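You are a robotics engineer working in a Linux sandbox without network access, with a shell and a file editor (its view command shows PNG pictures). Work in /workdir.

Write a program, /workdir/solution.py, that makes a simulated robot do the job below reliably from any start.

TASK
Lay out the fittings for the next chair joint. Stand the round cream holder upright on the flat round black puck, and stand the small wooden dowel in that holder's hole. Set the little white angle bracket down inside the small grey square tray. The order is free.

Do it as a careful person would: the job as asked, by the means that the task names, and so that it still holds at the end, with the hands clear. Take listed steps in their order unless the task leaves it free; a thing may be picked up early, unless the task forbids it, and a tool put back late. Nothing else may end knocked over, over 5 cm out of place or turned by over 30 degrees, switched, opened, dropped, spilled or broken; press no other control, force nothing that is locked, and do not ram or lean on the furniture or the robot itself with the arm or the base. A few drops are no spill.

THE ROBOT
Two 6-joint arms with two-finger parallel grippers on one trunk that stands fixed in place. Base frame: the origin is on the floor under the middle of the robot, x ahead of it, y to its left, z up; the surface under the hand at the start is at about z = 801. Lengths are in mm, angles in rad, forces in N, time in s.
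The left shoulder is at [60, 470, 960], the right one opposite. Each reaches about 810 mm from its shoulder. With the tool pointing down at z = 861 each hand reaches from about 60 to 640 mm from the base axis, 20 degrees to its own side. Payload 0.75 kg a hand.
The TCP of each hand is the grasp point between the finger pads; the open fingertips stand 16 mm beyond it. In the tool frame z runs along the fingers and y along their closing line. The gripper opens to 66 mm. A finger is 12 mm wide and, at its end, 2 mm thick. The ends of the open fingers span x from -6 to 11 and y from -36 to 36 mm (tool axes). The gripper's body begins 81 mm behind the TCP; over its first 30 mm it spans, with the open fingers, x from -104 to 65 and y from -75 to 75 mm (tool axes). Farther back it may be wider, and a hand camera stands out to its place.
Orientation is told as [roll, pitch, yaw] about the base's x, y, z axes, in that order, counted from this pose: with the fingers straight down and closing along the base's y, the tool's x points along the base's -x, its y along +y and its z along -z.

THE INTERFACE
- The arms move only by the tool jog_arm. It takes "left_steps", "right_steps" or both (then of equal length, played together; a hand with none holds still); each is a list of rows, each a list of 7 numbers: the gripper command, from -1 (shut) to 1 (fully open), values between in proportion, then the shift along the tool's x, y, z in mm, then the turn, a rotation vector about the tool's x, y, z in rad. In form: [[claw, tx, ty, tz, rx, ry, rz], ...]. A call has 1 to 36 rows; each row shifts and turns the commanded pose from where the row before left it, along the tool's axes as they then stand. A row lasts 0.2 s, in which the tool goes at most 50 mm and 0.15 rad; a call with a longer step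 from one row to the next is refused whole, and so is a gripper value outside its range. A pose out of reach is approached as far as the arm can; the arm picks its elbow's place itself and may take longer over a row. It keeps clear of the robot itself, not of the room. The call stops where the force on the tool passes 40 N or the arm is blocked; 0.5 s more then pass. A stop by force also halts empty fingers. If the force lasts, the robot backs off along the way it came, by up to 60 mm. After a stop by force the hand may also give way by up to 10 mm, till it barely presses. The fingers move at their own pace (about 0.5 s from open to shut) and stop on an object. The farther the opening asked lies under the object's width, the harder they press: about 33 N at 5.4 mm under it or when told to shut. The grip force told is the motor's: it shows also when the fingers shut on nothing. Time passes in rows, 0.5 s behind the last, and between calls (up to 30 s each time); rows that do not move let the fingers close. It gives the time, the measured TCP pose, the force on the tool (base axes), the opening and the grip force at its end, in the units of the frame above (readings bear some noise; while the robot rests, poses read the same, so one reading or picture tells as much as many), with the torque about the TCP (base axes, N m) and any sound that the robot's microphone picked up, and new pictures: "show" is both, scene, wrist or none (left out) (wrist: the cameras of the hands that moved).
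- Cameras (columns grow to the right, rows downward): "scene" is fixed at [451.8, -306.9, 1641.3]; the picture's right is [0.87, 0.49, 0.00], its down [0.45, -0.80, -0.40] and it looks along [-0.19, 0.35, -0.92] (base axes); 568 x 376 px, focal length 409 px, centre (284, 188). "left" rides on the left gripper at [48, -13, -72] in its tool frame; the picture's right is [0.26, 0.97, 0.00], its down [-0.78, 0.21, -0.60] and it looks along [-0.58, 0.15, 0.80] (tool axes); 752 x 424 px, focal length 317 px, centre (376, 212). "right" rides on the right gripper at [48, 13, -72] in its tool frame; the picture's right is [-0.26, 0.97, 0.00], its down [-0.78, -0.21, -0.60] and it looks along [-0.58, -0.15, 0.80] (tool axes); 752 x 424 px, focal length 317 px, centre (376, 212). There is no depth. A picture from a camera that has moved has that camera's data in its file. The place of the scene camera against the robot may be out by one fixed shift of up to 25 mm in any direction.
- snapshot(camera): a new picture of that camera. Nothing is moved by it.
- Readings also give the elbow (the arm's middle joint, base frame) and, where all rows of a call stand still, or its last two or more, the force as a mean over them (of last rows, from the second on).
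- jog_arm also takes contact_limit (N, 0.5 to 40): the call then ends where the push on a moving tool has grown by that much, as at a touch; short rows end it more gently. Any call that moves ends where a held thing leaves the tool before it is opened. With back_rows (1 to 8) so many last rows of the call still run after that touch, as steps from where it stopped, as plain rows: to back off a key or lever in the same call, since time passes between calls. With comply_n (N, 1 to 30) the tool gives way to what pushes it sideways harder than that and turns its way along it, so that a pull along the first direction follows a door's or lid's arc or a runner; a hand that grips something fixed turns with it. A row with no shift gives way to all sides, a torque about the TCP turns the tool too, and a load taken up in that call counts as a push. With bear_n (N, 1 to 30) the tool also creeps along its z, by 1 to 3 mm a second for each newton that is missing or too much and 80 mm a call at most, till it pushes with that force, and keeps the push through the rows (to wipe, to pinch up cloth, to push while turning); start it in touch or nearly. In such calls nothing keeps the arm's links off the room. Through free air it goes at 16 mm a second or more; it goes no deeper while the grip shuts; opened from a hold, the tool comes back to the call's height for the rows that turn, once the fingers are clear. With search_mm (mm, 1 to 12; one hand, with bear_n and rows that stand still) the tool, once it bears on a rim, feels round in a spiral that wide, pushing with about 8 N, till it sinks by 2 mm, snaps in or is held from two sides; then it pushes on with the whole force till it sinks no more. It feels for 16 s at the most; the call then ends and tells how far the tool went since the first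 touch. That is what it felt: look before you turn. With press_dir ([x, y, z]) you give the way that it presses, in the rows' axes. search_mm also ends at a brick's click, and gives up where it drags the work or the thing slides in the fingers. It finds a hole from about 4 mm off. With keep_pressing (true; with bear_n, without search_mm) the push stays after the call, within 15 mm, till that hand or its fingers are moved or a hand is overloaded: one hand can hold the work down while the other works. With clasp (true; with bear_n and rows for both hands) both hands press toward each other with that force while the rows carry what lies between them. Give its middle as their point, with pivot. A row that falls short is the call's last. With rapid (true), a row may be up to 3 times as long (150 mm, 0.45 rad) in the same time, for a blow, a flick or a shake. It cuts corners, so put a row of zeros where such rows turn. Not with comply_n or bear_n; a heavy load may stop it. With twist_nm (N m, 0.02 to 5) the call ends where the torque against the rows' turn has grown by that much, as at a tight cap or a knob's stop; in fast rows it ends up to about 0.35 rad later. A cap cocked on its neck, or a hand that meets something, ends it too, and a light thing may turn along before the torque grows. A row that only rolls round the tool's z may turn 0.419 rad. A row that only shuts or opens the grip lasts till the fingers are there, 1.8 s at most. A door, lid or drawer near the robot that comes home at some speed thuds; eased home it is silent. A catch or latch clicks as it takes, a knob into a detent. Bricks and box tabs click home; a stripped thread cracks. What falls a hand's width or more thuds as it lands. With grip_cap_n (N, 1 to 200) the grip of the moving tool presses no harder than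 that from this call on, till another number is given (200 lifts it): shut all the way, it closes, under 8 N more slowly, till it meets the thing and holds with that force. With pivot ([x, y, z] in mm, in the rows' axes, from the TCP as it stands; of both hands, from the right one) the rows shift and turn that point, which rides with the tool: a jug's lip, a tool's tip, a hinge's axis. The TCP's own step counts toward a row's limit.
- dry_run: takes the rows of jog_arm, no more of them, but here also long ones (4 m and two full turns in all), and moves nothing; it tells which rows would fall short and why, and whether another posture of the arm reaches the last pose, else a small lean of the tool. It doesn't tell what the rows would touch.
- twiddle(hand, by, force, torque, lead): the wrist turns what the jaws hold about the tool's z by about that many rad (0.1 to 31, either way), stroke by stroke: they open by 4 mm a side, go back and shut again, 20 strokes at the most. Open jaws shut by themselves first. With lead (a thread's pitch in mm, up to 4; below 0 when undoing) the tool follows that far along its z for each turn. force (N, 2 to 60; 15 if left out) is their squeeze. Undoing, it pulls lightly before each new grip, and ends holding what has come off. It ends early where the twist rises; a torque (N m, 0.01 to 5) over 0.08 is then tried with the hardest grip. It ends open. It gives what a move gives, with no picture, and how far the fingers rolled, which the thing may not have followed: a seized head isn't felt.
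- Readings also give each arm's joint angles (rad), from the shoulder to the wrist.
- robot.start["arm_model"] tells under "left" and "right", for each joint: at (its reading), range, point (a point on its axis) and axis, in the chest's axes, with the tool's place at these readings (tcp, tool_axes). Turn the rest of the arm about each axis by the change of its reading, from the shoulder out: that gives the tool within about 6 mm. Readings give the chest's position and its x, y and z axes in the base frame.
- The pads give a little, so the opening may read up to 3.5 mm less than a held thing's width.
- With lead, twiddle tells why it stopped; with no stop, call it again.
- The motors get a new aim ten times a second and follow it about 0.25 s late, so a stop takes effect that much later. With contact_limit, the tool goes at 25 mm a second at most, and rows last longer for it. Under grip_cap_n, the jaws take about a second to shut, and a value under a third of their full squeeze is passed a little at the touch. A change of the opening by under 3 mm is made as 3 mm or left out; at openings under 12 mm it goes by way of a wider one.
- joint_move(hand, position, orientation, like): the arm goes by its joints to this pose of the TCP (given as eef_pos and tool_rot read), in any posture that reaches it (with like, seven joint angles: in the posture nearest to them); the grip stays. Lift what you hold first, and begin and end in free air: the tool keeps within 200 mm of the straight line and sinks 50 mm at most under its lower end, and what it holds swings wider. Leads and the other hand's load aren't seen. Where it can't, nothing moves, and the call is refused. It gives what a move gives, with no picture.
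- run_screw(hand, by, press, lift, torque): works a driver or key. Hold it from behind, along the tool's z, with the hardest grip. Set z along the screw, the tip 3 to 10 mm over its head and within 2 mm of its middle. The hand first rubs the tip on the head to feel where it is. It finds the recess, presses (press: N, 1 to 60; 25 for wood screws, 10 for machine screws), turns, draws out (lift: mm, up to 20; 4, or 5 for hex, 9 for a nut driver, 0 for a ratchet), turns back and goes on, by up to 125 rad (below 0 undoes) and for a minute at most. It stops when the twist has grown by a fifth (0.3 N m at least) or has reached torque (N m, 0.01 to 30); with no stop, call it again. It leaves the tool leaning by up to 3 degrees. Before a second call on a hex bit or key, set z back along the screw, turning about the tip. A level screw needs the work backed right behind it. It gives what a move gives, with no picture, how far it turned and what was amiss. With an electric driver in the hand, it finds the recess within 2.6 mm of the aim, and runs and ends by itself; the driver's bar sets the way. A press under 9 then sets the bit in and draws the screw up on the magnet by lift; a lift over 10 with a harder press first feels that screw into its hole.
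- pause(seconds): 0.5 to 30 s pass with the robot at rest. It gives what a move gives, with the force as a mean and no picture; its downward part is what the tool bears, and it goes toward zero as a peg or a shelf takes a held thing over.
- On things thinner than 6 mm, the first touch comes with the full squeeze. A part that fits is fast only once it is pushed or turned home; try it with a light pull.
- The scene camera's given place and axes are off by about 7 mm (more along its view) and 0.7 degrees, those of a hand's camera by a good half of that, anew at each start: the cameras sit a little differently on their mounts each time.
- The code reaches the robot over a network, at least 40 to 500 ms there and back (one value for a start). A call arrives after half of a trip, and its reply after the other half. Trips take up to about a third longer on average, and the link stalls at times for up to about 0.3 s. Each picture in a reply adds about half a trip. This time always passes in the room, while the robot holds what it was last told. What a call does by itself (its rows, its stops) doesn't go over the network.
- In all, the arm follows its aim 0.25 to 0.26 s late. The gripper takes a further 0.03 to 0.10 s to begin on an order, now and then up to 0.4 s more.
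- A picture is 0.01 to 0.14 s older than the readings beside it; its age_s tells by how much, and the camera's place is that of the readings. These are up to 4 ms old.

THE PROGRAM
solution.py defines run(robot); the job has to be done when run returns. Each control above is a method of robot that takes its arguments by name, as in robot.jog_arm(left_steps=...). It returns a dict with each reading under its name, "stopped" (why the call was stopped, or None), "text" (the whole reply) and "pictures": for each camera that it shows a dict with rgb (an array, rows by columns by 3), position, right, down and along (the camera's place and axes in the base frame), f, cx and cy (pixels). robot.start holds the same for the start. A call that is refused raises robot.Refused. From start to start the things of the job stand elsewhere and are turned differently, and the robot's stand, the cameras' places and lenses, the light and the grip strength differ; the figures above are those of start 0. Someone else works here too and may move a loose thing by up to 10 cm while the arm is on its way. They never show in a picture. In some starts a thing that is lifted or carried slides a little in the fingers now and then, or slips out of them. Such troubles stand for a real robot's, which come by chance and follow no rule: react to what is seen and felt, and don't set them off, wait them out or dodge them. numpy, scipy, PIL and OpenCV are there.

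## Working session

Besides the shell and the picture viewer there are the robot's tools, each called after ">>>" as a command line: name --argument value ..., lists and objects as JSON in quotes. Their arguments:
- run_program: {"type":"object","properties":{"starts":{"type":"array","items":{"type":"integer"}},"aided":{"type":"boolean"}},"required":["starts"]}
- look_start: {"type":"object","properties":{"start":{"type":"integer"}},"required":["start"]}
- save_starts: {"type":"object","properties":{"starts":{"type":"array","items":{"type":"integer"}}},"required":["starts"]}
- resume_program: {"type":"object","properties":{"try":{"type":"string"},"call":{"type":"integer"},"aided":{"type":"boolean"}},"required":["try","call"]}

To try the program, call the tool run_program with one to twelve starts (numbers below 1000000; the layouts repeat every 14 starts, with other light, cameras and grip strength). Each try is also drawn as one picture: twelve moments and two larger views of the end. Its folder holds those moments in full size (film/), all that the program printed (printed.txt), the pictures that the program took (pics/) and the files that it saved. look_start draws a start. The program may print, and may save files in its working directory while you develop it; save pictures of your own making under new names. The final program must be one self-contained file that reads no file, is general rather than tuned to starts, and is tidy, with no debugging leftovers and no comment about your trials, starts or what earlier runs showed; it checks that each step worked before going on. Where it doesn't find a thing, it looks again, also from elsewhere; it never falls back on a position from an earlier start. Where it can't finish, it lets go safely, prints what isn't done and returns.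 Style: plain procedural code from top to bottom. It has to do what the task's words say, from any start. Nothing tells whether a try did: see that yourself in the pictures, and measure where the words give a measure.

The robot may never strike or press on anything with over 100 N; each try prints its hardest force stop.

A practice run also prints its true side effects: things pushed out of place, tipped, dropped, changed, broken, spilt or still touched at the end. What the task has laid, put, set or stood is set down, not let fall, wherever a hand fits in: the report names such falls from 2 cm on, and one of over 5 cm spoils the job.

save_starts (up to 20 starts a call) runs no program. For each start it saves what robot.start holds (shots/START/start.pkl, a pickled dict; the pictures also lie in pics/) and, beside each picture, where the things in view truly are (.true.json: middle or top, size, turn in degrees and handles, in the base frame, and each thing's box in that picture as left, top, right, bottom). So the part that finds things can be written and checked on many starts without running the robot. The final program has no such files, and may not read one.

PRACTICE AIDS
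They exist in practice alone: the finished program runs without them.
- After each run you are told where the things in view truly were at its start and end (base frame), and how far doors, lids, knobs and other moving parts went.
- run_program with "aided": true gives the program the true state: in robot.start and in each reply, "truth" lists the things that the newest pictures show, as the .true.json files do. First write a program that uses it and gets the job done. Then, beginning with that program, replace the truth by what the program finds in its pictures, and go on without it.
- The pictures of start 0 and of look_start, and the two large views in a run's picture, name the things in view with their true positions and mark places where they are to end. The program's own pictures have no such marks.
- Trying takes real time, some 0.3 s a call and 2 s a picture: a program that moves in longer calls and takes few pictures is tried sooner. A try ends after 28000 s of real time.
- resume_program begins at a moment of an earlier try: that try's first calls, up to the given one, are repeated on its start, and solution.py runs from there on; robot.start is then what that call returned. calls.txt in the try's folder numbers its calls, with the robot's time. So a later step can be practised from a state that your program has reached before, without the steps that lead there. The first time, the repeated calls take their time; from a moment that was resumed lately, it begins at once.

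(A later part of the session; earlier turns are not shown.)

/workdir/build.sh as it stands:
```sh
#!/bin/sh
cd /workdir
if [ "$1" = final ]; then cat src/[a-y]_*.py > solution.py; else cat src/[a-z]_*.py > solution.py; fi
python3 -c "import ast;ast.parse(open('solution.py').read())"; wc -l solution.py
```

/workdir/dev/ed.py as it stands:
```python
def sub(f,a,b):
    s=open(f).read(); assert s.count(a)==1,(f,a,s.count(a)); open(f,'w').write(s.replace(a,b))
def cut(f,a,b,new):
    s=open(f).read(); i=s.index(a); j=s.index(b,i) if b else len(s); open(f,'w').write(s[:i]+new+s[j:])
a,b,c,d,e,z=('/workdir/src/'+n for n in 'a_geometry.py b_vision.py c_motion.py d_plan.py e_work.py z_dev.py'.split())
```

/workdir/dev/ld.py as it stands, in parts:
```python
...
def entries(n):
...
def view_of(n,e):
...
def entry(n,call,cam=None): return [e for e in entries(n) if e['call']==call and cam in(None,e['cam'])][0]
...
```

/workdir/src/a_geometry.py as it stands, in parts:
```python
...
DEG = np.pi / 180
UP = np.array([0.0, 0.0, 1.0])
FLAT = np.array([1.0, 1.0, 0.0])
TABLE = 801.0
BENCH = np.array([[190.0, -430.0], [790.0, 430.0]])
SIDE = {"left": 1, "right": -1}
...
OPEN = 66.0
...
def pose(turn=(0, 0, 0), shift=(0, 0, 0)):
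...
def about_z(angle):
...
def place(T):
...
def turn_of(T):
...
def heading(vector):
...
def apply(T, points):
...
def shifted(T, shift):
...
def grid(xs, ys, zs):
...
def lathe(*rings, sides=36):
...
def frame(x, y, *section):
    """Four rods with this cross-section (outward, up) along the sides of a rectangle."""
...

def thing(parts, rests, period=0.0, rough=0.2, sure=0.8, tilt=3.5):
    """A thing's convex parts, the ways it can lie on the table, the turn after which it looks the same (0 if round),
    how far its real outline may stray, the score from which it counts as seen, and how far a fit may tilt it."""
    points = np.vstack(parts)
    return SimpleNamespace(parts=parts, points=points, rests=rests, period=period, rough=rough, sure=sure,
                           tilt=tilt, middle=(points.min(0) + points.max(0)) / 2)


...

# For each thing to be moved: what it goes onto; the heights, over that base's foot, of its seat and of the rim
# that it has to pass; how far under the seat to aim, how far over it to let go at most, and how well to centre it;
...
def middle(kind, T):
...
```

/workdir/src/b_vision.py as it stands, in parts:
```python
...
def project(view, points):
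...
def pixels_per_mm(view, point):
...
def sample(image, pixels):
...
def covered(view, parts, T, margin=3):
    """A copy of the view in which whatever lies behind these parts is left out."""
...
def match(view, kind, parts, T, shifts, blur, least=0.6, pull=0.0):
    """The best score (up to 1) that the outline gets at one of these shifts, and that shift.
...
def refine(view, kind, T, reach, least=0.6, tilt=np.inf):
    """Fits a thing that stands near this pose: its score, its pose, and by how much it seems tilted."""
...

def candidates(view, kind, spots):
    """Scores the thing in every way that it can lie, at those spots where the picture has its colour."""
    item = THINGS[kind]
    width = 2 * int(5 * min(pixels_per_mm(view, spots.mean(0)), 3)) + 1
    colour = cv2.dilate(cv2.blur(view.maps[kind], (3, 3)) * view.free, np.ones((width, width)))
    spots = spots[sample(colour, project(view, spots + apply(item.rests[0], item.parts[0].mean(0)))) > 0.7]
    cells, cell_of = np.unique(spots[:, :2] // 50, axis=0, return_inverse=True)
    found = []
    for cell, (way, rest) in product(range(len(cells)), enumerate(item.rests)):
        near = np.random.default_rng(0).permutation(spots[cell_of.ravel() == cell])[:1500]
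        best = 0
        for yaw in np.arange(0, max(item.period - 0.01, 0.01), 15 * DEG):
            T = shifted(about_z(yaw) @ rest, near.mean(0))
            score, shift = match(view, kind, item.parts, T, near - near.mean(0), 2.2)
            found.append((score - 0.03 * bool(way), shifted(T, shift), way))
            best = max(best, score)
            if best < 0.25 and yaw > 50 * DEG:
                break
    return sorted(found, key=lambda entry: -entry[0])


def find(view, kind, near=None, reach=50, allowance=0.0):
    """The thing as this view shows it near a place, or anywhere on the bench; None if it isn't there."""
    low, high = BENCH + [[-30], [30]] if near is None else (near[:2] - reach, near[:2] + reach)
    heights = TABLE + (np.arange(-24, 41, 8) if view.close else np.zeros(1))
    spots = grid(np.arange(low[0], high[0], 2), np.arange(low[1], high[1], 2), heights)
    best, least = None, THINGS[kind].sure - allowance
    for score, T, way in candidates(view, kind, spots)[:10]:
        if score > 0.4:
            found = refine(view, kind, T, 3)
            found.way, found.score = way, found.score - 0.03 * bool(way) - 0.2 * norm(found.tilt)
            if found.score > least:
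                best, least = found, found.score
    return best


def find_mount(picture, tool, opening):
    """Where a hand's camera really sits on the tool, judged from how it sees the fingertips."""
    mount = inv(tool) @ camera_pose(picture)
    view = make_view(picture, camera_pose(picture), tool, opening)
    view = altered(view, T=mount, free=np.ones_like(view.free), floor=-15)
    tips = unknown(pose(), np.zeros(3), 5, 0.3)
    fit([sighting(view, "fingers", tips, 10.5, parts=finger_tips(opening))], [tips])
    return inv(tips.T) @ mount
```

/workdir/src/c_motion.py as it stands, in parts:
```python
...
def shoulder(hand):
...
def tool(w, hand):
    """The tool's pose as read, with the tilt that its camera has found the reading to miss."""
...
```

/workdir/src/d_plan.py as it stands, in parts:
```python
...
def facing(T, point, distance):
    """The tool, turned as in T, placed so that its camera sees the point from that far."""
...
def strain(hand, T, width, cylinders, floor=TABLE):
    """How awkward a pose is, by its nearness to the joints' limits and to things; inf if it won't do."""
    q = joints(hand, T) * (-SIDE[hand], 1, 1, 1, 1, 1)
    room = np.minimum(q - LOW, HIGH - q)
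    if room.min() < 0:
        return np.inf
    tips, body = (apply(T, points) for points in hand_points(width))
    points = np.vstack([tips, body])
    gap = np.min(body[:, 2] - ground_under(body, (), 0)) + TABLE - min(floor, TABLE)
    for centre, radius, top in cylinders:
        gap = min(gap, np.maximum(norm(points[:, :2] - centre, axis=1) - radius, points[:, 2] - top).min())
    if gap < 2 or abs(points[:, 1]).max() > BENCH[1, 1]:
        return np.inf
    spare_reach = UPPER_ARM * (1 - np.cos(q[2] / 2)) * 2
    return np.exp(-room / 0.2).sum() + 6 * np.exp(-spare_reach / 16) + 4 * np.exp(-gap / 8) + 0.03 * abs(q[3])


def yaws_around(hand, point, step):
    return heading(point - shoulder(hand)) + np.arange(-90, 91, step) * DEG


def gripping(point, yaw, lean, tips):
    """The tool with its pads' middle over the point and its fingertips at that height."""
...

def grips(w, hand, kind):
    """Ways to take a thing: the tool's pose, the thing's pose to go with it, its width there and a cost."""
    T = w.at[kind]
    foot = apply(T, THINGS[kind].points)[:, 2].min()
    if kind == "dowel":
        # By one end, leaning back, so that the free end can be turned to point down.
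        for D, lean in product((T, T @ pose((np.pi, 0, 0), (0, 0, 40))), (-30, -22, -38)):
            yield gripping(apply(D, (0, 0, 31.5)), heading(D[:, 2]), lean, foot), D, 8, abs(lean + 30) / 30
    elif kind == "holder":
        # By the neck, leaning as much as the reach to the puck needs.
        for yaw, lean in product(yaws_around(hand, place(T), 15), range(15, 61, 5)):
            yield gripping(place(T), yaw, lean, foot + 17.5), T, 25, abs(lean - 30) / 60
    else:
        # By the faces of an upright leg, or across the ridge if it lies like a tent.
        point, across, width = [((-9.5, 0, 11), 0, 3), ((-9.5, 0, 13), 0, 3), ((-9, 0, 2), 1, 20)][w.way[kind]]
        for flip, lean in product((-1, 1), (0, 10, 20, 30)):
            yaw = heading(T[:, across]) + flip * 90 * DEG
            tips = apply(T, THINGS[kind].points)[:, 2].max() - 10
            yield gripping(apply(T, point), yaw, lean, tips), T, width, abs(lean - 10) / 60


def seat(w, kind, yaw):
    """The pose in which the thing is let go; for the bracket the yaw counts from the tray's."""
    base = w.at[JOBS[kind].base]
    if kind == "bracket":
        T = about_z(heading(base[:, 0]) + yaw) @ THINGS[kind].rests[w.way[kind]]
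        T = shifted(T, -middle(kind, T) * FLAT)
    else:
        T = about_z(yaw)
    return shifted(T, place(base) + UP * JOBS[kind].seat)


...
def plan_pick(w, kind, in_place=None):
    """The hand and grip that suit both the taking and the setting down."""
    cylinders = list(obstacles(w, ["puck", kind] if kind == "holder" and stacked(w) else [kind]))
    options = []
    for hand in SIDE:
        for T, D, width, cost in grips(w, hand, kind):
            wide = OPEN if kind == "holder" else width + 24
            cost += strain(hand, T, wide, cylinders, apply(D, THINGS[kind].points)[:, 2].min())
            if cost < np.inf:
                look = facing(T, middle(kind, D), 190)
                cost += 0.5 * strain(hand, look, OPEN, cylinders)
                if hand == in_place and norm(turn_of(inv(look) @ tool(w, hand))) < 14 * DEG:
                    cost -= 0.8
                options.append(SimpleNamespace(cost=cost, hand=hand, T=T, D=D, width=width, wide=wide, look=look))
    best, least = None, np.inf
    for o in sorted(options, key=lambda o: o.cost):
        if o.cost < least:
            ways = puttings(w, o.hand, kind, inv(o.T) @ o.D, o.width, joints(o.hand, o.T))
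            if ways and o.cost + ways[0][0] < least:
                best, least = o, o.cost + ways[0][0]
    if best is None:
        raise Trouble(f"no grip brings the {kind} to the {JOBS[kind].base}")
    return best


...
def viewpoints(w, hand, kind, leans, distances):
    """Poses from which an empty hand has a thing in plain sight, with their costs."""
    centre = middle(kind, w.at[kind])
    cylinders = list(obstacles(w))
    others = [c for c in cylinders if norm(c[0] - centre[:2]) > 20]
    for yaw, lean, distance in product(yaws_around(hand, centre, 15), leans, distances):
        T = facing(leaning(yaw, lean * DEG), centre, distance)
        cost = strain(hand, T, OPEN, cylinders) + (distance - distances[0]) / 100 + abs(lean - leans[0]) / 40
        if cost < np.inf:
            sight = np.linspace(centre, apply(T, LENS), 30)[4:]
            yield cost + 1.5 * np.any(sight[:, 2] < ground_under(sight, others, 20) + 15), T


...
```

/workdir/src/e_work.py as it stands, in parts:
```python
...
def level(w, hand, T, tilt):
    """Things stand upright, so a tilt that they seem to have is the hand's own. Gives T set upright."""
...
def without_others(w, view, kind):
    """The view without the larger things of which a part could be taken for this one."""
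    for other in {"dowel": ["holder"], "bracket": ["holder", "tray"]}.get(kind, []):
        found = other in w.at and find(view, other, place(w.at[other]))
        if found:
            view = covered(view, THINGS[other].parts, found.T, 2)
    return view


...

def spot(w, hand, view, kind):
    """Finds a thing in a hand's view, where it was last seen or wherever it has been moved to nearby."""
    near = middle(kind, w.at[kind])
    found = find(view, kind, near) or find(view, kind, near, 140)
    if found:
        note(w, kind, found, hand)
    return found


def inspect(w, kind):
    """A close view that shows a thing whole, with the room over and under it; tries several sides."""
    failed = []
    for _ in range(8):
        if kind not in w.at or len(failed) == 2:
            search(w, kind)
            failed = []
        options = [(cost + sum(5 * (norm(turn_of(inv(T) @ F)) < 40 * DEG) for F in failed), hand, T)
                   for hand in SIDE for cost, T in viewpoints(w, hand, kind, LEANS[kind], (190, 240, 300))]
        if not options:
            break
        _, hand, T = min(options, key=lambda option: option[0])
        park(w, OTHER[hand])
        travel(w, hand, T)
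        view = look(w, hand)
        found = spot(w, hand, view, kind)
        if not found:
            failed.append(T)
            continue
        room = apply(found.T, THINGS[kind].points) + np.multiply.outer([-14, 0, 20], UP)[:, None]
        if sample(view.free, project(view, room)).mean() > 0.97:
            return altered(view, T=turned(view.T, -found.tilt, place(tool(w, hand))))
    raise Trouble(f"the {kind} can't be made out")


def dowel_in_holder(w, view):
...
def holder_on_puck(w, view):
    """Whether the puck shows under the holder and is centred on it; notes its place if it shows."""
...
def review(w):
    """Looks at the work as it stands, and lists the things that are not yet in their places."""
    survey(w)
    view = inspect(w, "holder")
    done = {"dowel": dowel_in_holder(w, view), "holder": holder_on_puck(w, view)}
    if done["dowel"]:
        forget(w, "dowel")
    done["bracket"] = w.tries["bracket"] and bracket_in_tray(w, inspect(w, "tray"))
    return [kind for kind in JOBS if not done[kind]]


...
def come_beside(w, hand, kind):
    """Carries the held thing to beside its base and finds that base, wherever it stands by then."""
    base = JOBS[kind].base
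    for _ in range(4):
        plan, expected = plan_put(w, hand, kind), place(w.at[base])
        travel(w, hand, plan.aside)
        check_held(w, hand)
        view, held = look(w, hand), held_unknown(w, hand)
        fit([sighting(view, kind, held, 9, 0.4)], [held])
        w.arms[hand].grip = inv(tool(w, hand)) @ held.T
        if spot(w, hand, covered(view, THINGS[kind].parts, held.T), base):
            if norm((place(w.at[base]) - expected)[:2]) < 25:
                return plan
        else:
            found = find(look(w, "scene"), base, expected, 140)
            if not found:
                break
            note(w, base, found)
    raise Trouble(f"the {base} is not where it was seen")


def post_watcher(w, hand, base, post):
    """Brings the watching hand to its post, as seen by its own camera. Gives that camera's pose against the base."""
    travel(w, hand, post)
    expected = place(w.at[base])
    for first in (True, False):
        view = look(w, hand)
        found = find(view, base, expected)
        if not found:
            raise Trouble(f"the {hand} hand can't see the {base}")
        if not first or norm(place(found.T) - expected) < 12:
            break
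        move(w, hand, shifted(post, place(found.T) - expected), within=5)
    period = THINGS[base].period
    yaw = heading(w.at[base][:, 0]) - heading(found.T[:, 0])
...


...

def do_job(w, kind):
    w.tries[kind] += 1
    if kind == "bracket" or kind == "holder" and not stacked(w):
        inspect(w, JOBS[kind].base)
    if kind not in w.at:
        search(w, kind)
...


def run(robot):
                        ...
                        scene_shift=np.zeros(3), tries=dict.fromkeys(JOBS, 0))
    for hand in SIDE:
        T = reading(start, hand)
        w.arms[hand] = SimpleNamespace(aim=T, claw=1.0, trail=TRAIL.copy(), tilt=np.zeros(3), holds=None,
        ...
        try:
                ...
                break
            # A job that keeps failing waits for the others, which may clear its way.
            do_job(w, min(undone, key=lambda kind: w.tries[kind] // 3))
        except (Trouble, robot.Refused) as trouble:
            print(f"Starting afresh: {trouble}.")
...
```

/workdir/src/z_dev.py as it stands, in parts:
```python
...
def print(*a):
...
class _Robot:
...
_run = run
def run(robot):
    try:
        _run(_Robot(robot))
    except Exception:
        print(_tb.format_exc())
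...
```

View /workdir/runs/021_start104/film.png

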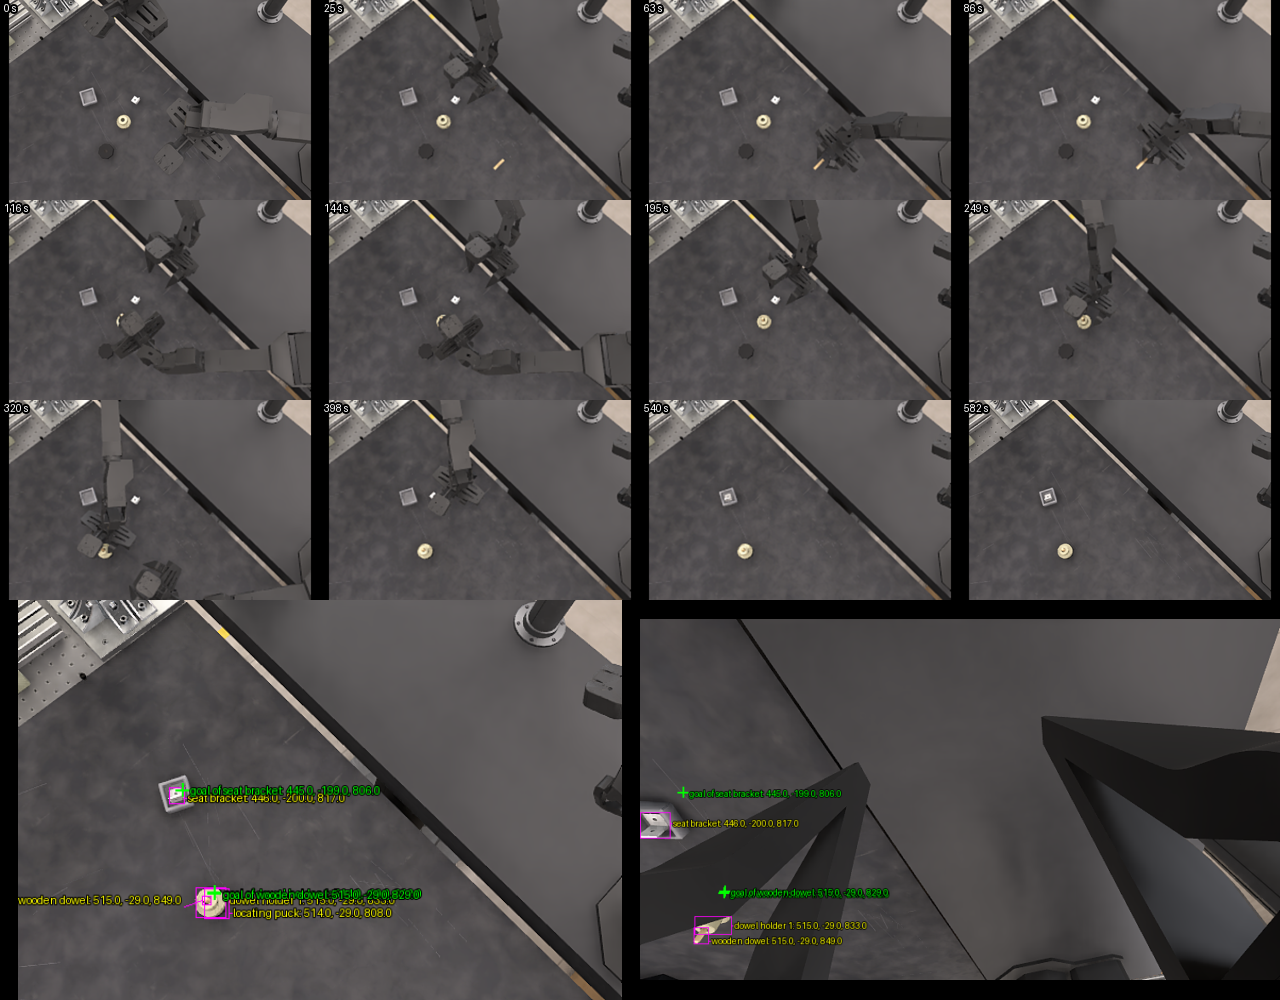

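```bash
cd /workdir; cp -r src keep/src_v1; cd dev; python3 - <<'E'
from ed import *
cut(a,'def thing(','# For each thing to be moved','''def thing(parts, turns, period=0.0, rough=0.2, sure=0.8, tilt=3.5, doubt=0.03):
    """A thing made of convex parts.

    turns: the ways it can lie on the table, the usual one first, as rotation vectors in degrees
    period: the turn after which it looks the same in the usual way (0 if it is round)
    rough: how far its real outline may stray
    sure: the score from which it counts as seen
    tilt: how far a fit may tilt it
    doubt: by how much an unusual way has to score higher
    """
    points = np.vstack(parts)
    centre = (points.min(0) + points.max(0)) / 2
    rests = [pose(np.multiply(turn, DEG)) for turn in turns]
    rests = [shifted(R, UP * (points[:, 2].min() - apply(R, points)[:, 2].min()) - apply(R, centre) * FLAT)
             for R in rests]
    return SimpleNamespace(parts=parts, points=points, middle=centre, rests=rests, period=period * DEG,
                           rough=rough, sure=sure, tilt=tilt, doubt=doubt)


THINGS = {
    # The holder stands, leans on the puck's edge, lies on its flange, or lies on flange and neck.
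    "holder": thing([lathe((20.6, 0), (21.25, 0.7), (21.25, 12.5), (20.6, 13.2)),
                     lathe((12.6, 13), (12.6, 33.7), (11.3, 35))],
                    [(0, 0, 0), (0, 26, 0), (0, 90, 0), (0, 111, 0)], sure=0.6, doubt=0.08),
    "dowel": thing([lathe((3.2, 0), (4, 1), (4, 39), (3.2, 40))], [(0, 90, 0)], 180),
    # The tray's walls are as dull as the table; only its rim stands out.
    "tray": thing(frame(20.6, 22.6, (-2.8, 14), (-2.1, 15.1), (0, 16), (2.1, 15.1), (2.8, 14)),
                  [(0, 0, 0)], 180, rough=0.4, sure=0.7, tilt=0.6),
    # The bracket stands on one leg, lies on the edges of both, or lies like a tent.
    "bracket": thing([grid((-11, 11), (-10, 10), (0, 3)), grid((-11, -8), (-10, 10), (0, 22))],
                     [(0, 0, 0), (90, 0, 0), (0, 135, 0)], 360),
    "puck": thing([lathe((24, 0), (24, 14), sides=8)], [(0, 0, 0)], 45, rough=0.4, sure=0.7),
}

''')
sub(b,'''        for yaw in np.arange(0, max(item.period - 0.01, 0.01), 15 * DEG):''','''        for yaw in np.arange(0, max((2 * np.pi if way else item.period) - 0.01, 0.01), 15 * DEG):''')
sub(b,'score - 0.03 * bool(way), shifted','score - item.doubt * bool(way), shifted')
sub(b,'found.score - 0.03 * bool(way)','found.score - THINGS[kind].doubt * bool(way)')
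E
cat > t_way.py <<'E'
from ld import *
import random
def per_way(v,near):
    kind='holder'; reach=50
    heights = TABLE + (np.arange(-24, 41, 8) if v.close else np.zeros(1))
    spots = grid(np.arange(near[0]-reach, near[0]+reach, 2), np.arange(near[1]-reach, near[1]+reach, 2), heights)
    t=time.process_time(); C=candidates(v,kind,spots); t=time.process_time()-t; out=[]
    for way in range(4):
        F=[refine(v,kind,T,3) for s,T,k in [c for c in C if c[2]==way][:3] if s>.3]
        out.append(max([f.score-.2*norm(f.tilt) for f in F],default=0))
    return np.array(out),t
random.seed(1)
n=int(sys.argv[1])
for run in sorted(r.split('/')[-1] for p in sys.argv[2:] for r in glob.glob('/workdir/runs/'+p+'*')):
    E=[e for e in entries(run) if 'holder' in e['truth'] and not any(a['holds']=='holder' for a in e['arms'].values()) and e['who'].split('<')[0] in('survey','inspect','approach','come_beside','post_watcher')]
    if run[:3]=='020': E=[e for e in E if e['truth']['holder']['centre'][2] not in (819,833) and e['call']<800]
    for e in random.sample(E,min(n,len(E))):
        v=view_of(run,e); c=np.array(e['truth']['holder']['centre'])
        if sample(v.free,project(v,c[None]))[0]<1: continue
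        s,t=per_way(v,c); print(f"{run}:{e['call']:<4d} {e['cam']:5s} {e['who'][:14]:14s} z {c[2]:.0f}",s,f"margin {s[1:].max()-s[0]:5.2f} t {t:.1f}")
E
python3 -c "
from ld import *
for k,t in THINGS.items(): print(k,[place(r) for r in t.rests])"; timeout 550 python3 t_way.py 8 020
```

```text
holder [array([0., 0., 0.]), array([-7.67,  0.  ,  9.03]), array([-17.5 ,   0.  ,  21.25]), array([-16.34,   0.  ,  24.32])]
dowel [array([-20.,   0.,   4.])]
tray [array([0., 0., 0.])]
bracket [array([0., 0., 0.]), array([ 0., 11., 10.]), array([-7.78,  0.  ,  9.9 ])]
puck [array([0., 0., 0.])]
020_start43:392  right inspect<do_job z 827 [0.63 0.84 0.86 0.81] margin  0.22 t 2.8
020_start43:323  right inspect<review z 827 [0.63 0.77 0.65 0.69] margin  0.14 t 2.6
020_start43:563  right inspect<review z 827 [0.64 0.77 0.65 0.66] margin  0.13 t 2.1
020_start43:383  scene survey<review  z 827 [0.95 0.96 0.76 0.85] margin  0.00 t 1.0
020_start43:560  scene survey<review  z 827 [0.95 0.96 0.76 0.86] margin  0.01 t 0.4
020_start43:666  right inspect<do_job z 827 [0.52 0.82 0.66 0.63] margin  0.30 t 3.8
020_start43:521  scene survey<review  z 827 [0.95 0.96 0.76 0.85] margin  0.00 t 0.5
020_start43:529  right inspect<review z 827 [0.63 0.84 0.89 0.87] margin  0.26 t 3.2
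020_start44:562  right inspect<review z 822 [0.4  0.51 0.69 0.61] margin  0.30 t 4.0
020_start44:371  left  inspect<review z 822 [0.38 0.45 0.79 0.53] margin  0.41 t 3.4
020_start44:666  left  inspect<review z 822 [0.44 0.59 0.8  0.58] margin  0.36 t 3.6
020_start44:431  right inspect<review z 822 [0.38 0.56 0.64 0.61] margin  0.26 t 4.7
020_start44:151  right inspect<review z 822 [0.49 0.54 0.75 0.69] margin  0.26 t 3.2
020_start44:702  right inspect<review z 822 [0.43 0.59 0.83 0.65] margin  0.40 t 3.4
020_start46:498  right inspect<review z 820 [0.57 0.82 0.88 0.91] margin  0.34 t 3.2
020_start46:538  left  inspect<review z 820 [0.38 0.6  0.68 0.75] margin  0.37 t 3.2
020_start46:699  left  inspect<review z 820 [0.35 0.53 0.54 0.76] margin  0.41 t 3.2
020_start46:552  left  inspect<review z 820 [0.43 0.4  0.48 0.77] margin  0.34 t 3.0
020_start46:396  left  inspect<review z 820 [0.41 0.57 0.59 0.61] margin  0.20 t 3.4
020_start46:358  right inspect<review z 820 [0.58 0.75 0.75 0.82] margin  0.24 t 3.2
020_start48:779  right inspect<review z 827 [0.79 0.94 0.84 0.96] margin  0.17 t 3.0
020_start48:273  right inspect<review z 827 [0.41 0.79 0.6  0.63] margin  0.38 t 2.8
020_start48:175  right inspect<review z 827 [0.4  0.8  0.65 0.61] margin  0.40 t 2.9
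020_start48:165  left  inspect<review z 827 [0.51 0.88 0.44 0.62] margin  0.36 t 3.3
020_start48:769  right inspect<review z 827 [0.41 0.79 0.53 0.63] margin  0.38 t 2.9
020_start48:733  right inspect<review z 827 [0.4  0.79 0.59 0.63] margin  0.39 t 2.9
020_start48:159  right inspect<review z 827 [0.38 0.8  0.59 0.48] margin  0.42 t 2.9
020_start49:795  right inspect<review z 820 [0.51 0.57 0.65 0.83] margin  0.32 t 3.2
020_start49:667  left  inspect<review z 820 [0.44 0.35 0.34 0.56] margin  0.12 t 4.1
020_start49:297  left  inspect<review z 820 [0.31 0.44 0.69 0.72] margin  0.41 t 2.9
020_start49:465  scene survey<review  z 820 [0.91 0.93 0.85 0.93] margin  0.02 t 0.6
020_start49:682  left  inspect<review z 820 [0.4  0.55 0.57 0.56] margin  0.17 t 3.7
020_start49:152  left  inspect<review z 820 [0.42 0.57 0.56 0.77] margin  0.35 t 3.1
```

```bash
cd /workdir/dev; (timeout 560 python3 t_way.py 5 017 019 > /tmp/w1.txt &  timeout 560 python3 t_way.py 5 015 018 > /tmp/w2.txt; wait); cat /tmp/w1.txt /tmp/w2.txt | awk '{print $(NF-2), $0}' | sort -rn | cut -d' ' -f2- | head -24; cat /tmp/w1.txt /tmp/w2.txt | wc -l
```

```text
018_start32:414  right inspect<next_j z 833 [0.57 0.66 0.67 0.76] margin  0.18 t 1.2
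015_start14:301  right inspect<next_j z 833 [0.67 0.77 0.54 0.53] margin  0.10 t 2.3
017_start24:197  right come_beside<pu z 833 [0.71 0.78 0.73 0.67] margin  0.07 t 2.3
018_start37:84   scene survey<next_jo z 819 [0.65 0.65 0.7  0.64] margin  0.06 t 0.5
018_start37:70   scene survey<next_jo z 819 [0.64 0.65 0.7  0.64] margin  0.06 t 0.5
017_start23:193  right come_beside<pu z 833 [0.6  0.64 0.62 0.66] margin  0.06 t 2.1
019_start38:97   left  inspect<review z 833 [0.84 0.86 0.6  0.59] margin  0.02 t 2.3
017_start20:204  scene survey<next_jo z 833 [0.94 0.96 0.62 0.8 ] margin  0.02 t 0.4
017_start29:113  scene survey<next_jo z 819 [0.97 0.98 0.67 0.82] margin  0.01 t 0.4
017_start25:5    scene survey<next_jo z 819 [0.95 0.96 0.78 0.89] margin  0.01 t 0.4
017_start20:267  scene survey<next_jo z 833 [0.95 0.96 0.63 0.79] margin  0.01 t 0.4
015_start8:179  right inspect<next_j z 833 [0.74 0.75 0.49 0.47] margin  0.01 t 1.6
015_start15:389  scene survey<next_jo z 833 [0.94 0.95 0.86 0.95] margin  0.01 t 0.5
015_start10:15   left  approach<pick  z 819 [0.8  0.8  0.57 0.75] margin  0.01 t 2.0
019_start47:5    scene survey<review  z 819 [0.97 0.97 0.81 0.92] margin  0.00 t 0.3
019_start40:84   scene survey<review  z 833 [0.97 0.97 0.78 0.9 ] margin  0.00 t 0.2
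019_start39:201  scene survey<review  z 833 [0.96 0.95 0.91 0.96] margin  0.00 t 0.3
018_start36:43   scene survey<next_jo z 819 [0.99 0.99 0.8  0.94] margin  0.00 t 0.3
018_start35:314  scene survey<next_jo z 833 [0.97 0.97 0.73 0.87] margin  0.00 t 0.4
018_start33:184  scene survey<next_jo z 819 [0.98 0.98 0.9  0.96] margin  0.00 t 0.2
017_start31:227  scene survey<next_jo z 833 [0.97 0.97 0.77 0.88] margin  0.00 t 0.5
017_start31:168  scene survey<next_jo z 833 [0.97 0.98 0.76 0.89] margin  0.00 t 0.4
017_start29:5    scene survey<next_jo z 819 [0.97 0.97 0.6  0.78] margin  0.00 t 0.3
017_start28:251  scene survey<next_jo z 833 [0.97 0.97 0.73 0.86] margin  0.00 t 0.4
141
```

```bash
cd /workdir/dev; python3 - <<'E'
from ed import *
cut(b,'def candidates(','def find_mount(','''def candidates(view, kind, way, spots):
    """Scores the thing, lying in this way and turned every way, at the spots where the picture has its colour."""
    item = THINGS[kind]
    width = 2 * int(5 * min(pixels_per_mm(view, spots.mean(0)), 3)) + 1
    colour = cv2.dilate(cv2.blur(view.maps[kind], (3, 3)) * view.free, np.ones((width, width)))
    spots = spots[sample(colour, project(view, spots + apply(item.rests[way], item.parts[0].mean(0)))) > 0.7]
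    cells, cell_of = np.unique(spots[:, :2] // 50, axis=0, return_inverse=True)
    found = []
    for cell in range(len(cells)):
        near = np.random.default_rng(0).permutation(spots[cell_of.ravel() == cell])[:1500]
        best = 0
        for yaw in np.arange(0, max((2 * np.pi if way else item.period) - 0.01, 0.01), 15 * DEG):
            T = shifted(about_z(yaw) @ item.rests[way], near.mean(0))
            score, shift = match(view, kind, item.parts, T, near - near.mean(0), 2.2)
            found.append((score, shifted(T, shift)))
            best = max(best, score)
            if best < 0.25 and yaw > 50 * DEG:
                break
    return [T for score, T in sorted(found, key=lambda entry: -entry[0]) if score > 0.4]


def find(view, kind, near=None, reach=50, allowance=0.0, any_way=True):
    """The thing as this view shows it near a place, or anywhere on the bench; None if it isn't there."""
    item = THINGS[kind]
    low, high = BENCH + [[-30], [30]] if near is None else (near[:2] - reach, near[:2] + reach)
    heights = TABLE + (np.arange(-24, 41, 8) if view.close else np.zeros(1))
    spots = grid(np.arange(low[0], high[0], 2), np.arange(low[1], high[1], 2), heights)
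    best, least = None, item.sure - allowance
    for way in range(len(item.rests) if any_way else 1):
        for T in candidates(view, kind, way, spots)[:5 if way else 10]:
            found = refine(view, kind, T, 3)
            found.way, found.score = way, found.score - item.doubt * bool(way) - 0.2 * norm(found.tilt)
            if found.score > least:
                best, least = found, found.score
    return best


''')
sub(d,'''    if gap < 2 or abs(points[:, 1]).max() > BENCH[1, 1]:''','''    if gap < 2 or tips[:, 2].min() < floor - 3 or abs(points[:, 1]).max() > BENCH[1, 1]:''')
cut(d,'def grips(','def seat(','''def grips(w, kind):
    """Ways to take a thing: the tool's pose, the thing's pose to go with it, its width there and a cost."""
    T = w.at[kind]
    heights = apply(T, THINGS[kind].points)[:, 2]
    if kind == "dowel":
        # By one end, leaning back, so that the free end can be turned to point down.
        for D, lean in product((T, T @ pose((np.pi, 0, 0), (0, 0, 40))), (-30, -22, -38)):
            yield gripping(apply(D, (0, 0, 31.5)), heading(D[:, 2]), lean, heights.min()), D, 8, abs(lean + 30) / 30
    elif kind == "holder":
        # By the neck, leaning as much as the reach needs, with the fingers about level.
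        for yaw, lean in product(np.arange(0, 360, 15) * DEG, range(15, 66, 5)):
            G = T @ gripping(np.zeros(3), yaw, lean, 18.5)
            yield G, T, 25, abs(lean - 30) / 60 + 2 * abs(G[2, 1])
    else:
        # By the faces of an upright leg, or across the ridge if it lies like a tent.
        point, across, width = [((-9.5, 0, 11), 0, 3), ((-9.5, 0, 13), 0, 3), ((-9, 0, 2), 1, 20)][w.way[kind]]
        for flip, lean in product((-1, 1), (0, 10, 20, 30)):
            yaw = heading(T[:, across]) + flip * 90 * DEG
            yield gripping(apply(T, point), yaw, lean, heights.max() - 10), T, width, abs(lean - 10) / 60


''')
sub(d,'''def yaws_around(hand, point, step):
    return heading(point - shoulder(hand)) + np.arange(-90, 91, step) * DEG


''','')
sub(d,'''    for yaw, lean, distance in product(yaws_around(hand, centre, 15), leans, distances):
''','''    yaws = heading(centre - shoulder(hand)) + np.arange(-90, 91, 15) * DEG
    for yaw, lean, distance in product(yaws, leans, distances):
''')
cut(d,'''    for hand in SIDE:
        for T, D, width, cost in grips(w, hand, kind):''','    best, least = None, np.inf\n    for o in','''    for hand, (T, D, width, cost) in product(SIDE, grips(w, kind)):
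        wide = OPEN if kind == "holder" and not w.way[kind] else width + 24
        cost += strain(hand, T, wide, cylinders, apply(D, THINGS[kind].points)[:, 2].min())
        if cost < np.inf:
            look = facing(T, middle(kind, D), 190)
            cost += 0.5 * strain(hand, look, OPEN, cylinders)
            if hand == in_place and norm(turn_of(inv(look) @ tool(w, hand))) < 14 * DEG:
                cost -= 0.8
            options.append(SimpleNamespace(cost=cost, hand=hand, T=T, D=D, width=width, wide=wide, look=look))
''')
sub(e,'''{"dowel": ["holder"], "bracket": ["holder", "tray"]}''','''{"dowel": ["holder"], "bracket": ["holder", "tray"], "puck": ["holder"]}''')
sub(e,'''    """The view without the larger things of which a part could be taken for this one."""''','''    """The view without the things that could be taken for this one, or hide a part of it."""''')
sub(e,'''def spot(w, hand, view, kind):''','''def spot(w, hand, view, kind, any_way=True):''')
sub(e,'''find(view, kind, near) or find(view, kind, near, 140)''','''find(view, kind, near, any_way=any_way) or find(view, kind, near, 140, any_way=any_way)''')
sub(e,'''        found = spot(w, hand, view, kind)
''','''        found = spot(w, hand, without_others(w, view, kind), kind)
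''')
sub(e,'''covered(view, THINGS[kind].parts, held.T), base):''','''covered(view, THINGS[kind].parts, held.T), base, any_way=False):''')
sub(e,'''find(look(w, "scene"), base, expected, 140)''','''find(look(w, "scene"), base, expected, 140, any_way=False)''')
sub(e,'''found = find(view, base, expected)''','''found = find(view, base, expected, any_way=False)''')
sub(e,'''    done = {"dowel": dowel_in_holder(w, view), "holder": holder_on_puck(w, view)}
    if done["dowel"]:
''','''    stands = w.way["holder"] == 0
    done = {"dowel": stands and dowel_in_holder(w, view), "holder": stands and holder_on_puck(w, view)}
    if done["dowel"] or not stands:
''')
sub(e,'''def do_job(w, kind):
    w.tries[kind] += 1
''','''def do_one(w, undone):
    """Does one job. A fallen holder can't take the dowel; a job that keeps failing waits for the others."""
    kind = min(undone, key=lambda kind: (kind == "dowel" and w.way["holder"] > 0, w.tries[kind] // 3))
    w.tries[kind] += 1
''')
sub(e,'''            # A job that keeps failing waits for the others, which may clear its way.
            do_job(w, min(undone, key=lambda kind: w.tries[kind] // 3))
''','''            do_one(w, undone)
''')
sub(z,'''    try:
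        _run(_Robot(robot))''','''    try:
        R = _Robot(robot)
        if robot.start.get('clock', 0) > 1:
            rows = [[1.0] + [0.0] * 6] * 4
            R.start = robot.jog_arm(left_steps=rows, right_steps=rows, show='both')
            globals()['ROUNDS'] = 6
        _run(R)''')
E
cd ..; ./build.sh; for s in 43 44 46 48 49; do grep -n "DROP" -A3 runs/020_start$s/dev.txt | cut -c1-150 | tail -4; done; sed -n 136,150p runs/020_start44/calls.txt | cut -c1-150
```

```text
1416 solution.py
235:! DROP holder 23 [566.  -10.2 848. ] w 0.0
236-Starting afresh: injected slip.
237-   #225 t=417 l  1 p [561.4  -6.4 872.1] F [-4.   3.3  4.3] w 8.0  set_opening<let_go
238-   #226 t=418 l  5 p [561.1  -5.9 887. ] F [ 1.3 -3.  -7.6] w 8.0  move<let_go
140:! DROP holder 34 [522.7 -60.6 848.4] w 0.0
141-Starting afresh: injected slip.
142-   #138 t=294 r  1 p [519.9 -61.1 866.4] F [-15.2 -13.8  -0.7] w 8.0  set_opening<let_go
143-   #139 t=296 r  5 p [518.4 -60.5 884.1] F [-3.1 -1.4 -9.9] w 8.0  move<let_go
136:! DROP holder 19 [594.2  21.6 845.3] w 0.0
137-Starting afresh: injected slip.
138-   #138 t=297 l  1 p [591.   22.7 871.4] F [-8.6  7.6  2.8] w 8.1  set_opening<let_go
139-   #139 t=299 l  5 p [590.1  22.7 884.6] F [ 0.2  0.1 -8.7] w 8.1  move<let_go
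1221:! DROP holder 15 [508.5 -37.2 845.6] w 6.4
1222-Starting afresh: injected slip.
1223-   #960 t=2352 r  1 p [511.4 -33.1 867. ] F [-10.3  -9.8   0.9] w 14.4  set_opening<let_go
1224-   #961 t=2354 r  5 p [511.7 -32.5 891.9] F [-10.9  -9.6  -5.4] w 14.4  move<let_go
132:! DROP holder 36 [496.5  41.1 856. ] w 0.0
133-Starting afresh: injected slip.
134-   #138 t=249 l  1 p [492.1  42.5 873.6] F [-9.5 13.4  1.6] w 8.0  set_opening<let_go
135-   #139 t=251 l  5 p [492.3  41.9 891.8] F [ 2.1 -1.8 -9.4] w 8.0  move<let_go
136 291.6 s jog_arm
137 293.0 s jog_arm
138 294.4 s jog_arm
139 296.5 s jog_arm
140 298.2 s jog_arm
141 299.9 s jog_arm
142 302.6 s jog_arm
143 310.9 s jog_arm
144 313.1 s jog_arm
145 314.5 s jog_arm
146 321.0 s jog_arm
147 322.4 s jog_arm
148 322.9 s snapshot
149 334.6 s jog_arm
150 336.0 s jog_arm
```

>>> resume_program --try "020_start44" --call 141 --aided true

```text
start 44: the program ran to its end; ended at 912 s after 205 calls; force stops 0; side effects: none; picture: runs/022_start44/film.png
truly, at the start (base frame, mm): dowel holder 1 middle [399.0, -82.0, 819.0], turned 19.0 degrees; locating puck middle [528.0, -36.0, 808.0], turned -91.0 degrees; wooden dowel middle [430.0, 100.0, 805.0], turned -90.0 degrees; hole of dowel holder 1 top [399.0, -82.0, 815.0], turned 19.0 degrees; seat bracket middle [381.0, -310.0, 812.0], turned -87.0 degrees; bracket nest top [481.0, -134.0, 806.0], turned -115.0 degrees; bracket tray middle [481.0, -134.0, 809.0], turned -115.0 degrees
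truly, at the end (base frame, mm): dowel holder 1 middle [530.0, -35.0, 833.0], turned -168.0 degrees; locating puck middle [528.0, -36.0, 808.0], turned -91.0 degrees; wooden dowel middle [530.0, -35.0, 849.0], turned -173.0 degrees; hole of dowel holder 1 top [530.0, -35.0, 829.0], turned -168.0 degrees; seat bracket middle [482.0, -132.0, 817.0], turned -24.0 degrees; bracket nest top [482.0, -134.0, 806.0], turned -115.0 degrees
#18 Starting afresh: no grip brings the holder to the puck.
#33 Starting afresh: no grip brings the holder to the puck.
#49 Starting afresh: no grip brings the holder to the puck.
#204 calls 204 cpu 134
```

>>> resume_program --try "020_start46" --call 141 --aided true

```text
start 46: the program ran to its end; ended at 846 s after 183 calls; force stops 0; side effects: holder tipped; picture: runs/023_start46/film.png
truly, at the start (base frame, mm): dowel holder 1 middle [390.0, 73.0, 819.0], turned 82.0 degrees; locating puck middle [586.0, 1.0, 808.0], turned -32.0 degrees; wooden dowel middle [430.0, 150.0, 805.0], turned -90.0 degrees; hole of dowel holder 1 top [390.0, 73.0, 815.0], turned 82.0 degrees; seat bracket middle [504.0, -198.0, 812.0], turned -146.0 degrees; bracket nest top [439.0, -18.0, 806.0], turned -62.0 degrees; bracket tray middle [439.0, -18.0, 809.0], turned -62.0 degrees; taped riser block middle [602.0, 562.0, 881.0], turned -90.0 degrees
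truly, at the end (base frame, mm): dowel holder 1 middle [597.0, 62.0, 820.0], turned -23.0 degrees; locating puck middle [586.0, 1.0, 808.0], turned -32.0 degrees; wooden dowel middle [601.0, 81.0, 812.0], turned -14.0 degrees; hole of dowel holder 1 top [596.0, 59.0, 821.0], turned -23.0 degrees; seat bracket middle [440.0, -16.0, 817.0], turned -61.0 degrees; bracket nest top [438.0, -13.0, 806.0], turned -63.0 degrees
#20 Starting afresh: no grip brings the holder to the puck.
#33 Starting afresh: no grip brings the holder to the puck.
#47 Starting afresh: no grip brings the holder to the puck.
#69 Starting afresh: the bracket has moved.
#164 Starting afresh: no grip brings the holder to the puck.
#182 Not done: the dowel does not stand in the holder.
#182 Not done: the holder does not stand on the puck.
#182 calls 182 cpu 125
```

>>> resume_program --try "020_start43" --call 228 --aided true

```text
start 43: the program ran to its end; ended at 832 s after 200 calls; force stops 0; side effects: none; picture: runs/024_start43/film.png
truly, at the start (base frame, mm): dowel holder 1 middle [400.0, 77.0, 819.0], turned -159.0 degrees; locating puck middle [584.0, 7.0, 808.0], turned 131.0 degrees; wooden dowel middle [380.0, 150.0, 805.0], turned -90.0 degrees; hole of dowel holder 1 top [400.0, 77.0, 815.0], turned -159.0 degrees; seat bracket middle [235.0, -171.0, 812.0], turned -83.0 degrees; bracket nest top [396.0, -74.0, 806.0], turned 20.0 degrees; bracket tray middle [396.0, -74.0, 809.0], turned 20.0 degrees
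truly, at the end (base frame, mm): dowel holder 1 middle [585.0, 6.0, 833.0], turned -143.0 degrees; locating puck middle [584.0, 7.0, 808.0], turned 131.0 degrees; wooden dowel middle [584.0, 5.0, 849.0], turned 150.0 degrees; hole of dowel holder 1 top [585.0, 6.0, 829.0], turned -143.0 degrees; seat bracket middle [396.0, -78.0, 817.0], turned -70.0 degrees; bracket nest top [395.0, -74.0, 806.0], turned 21.0 degrees; bracket tray middle [395.0, -74.0, 809.0], turned 21.0 degrees
#41 Starting afresh: the dowel is nowhere to be seen.
#199 calls 199 cpu 50
```

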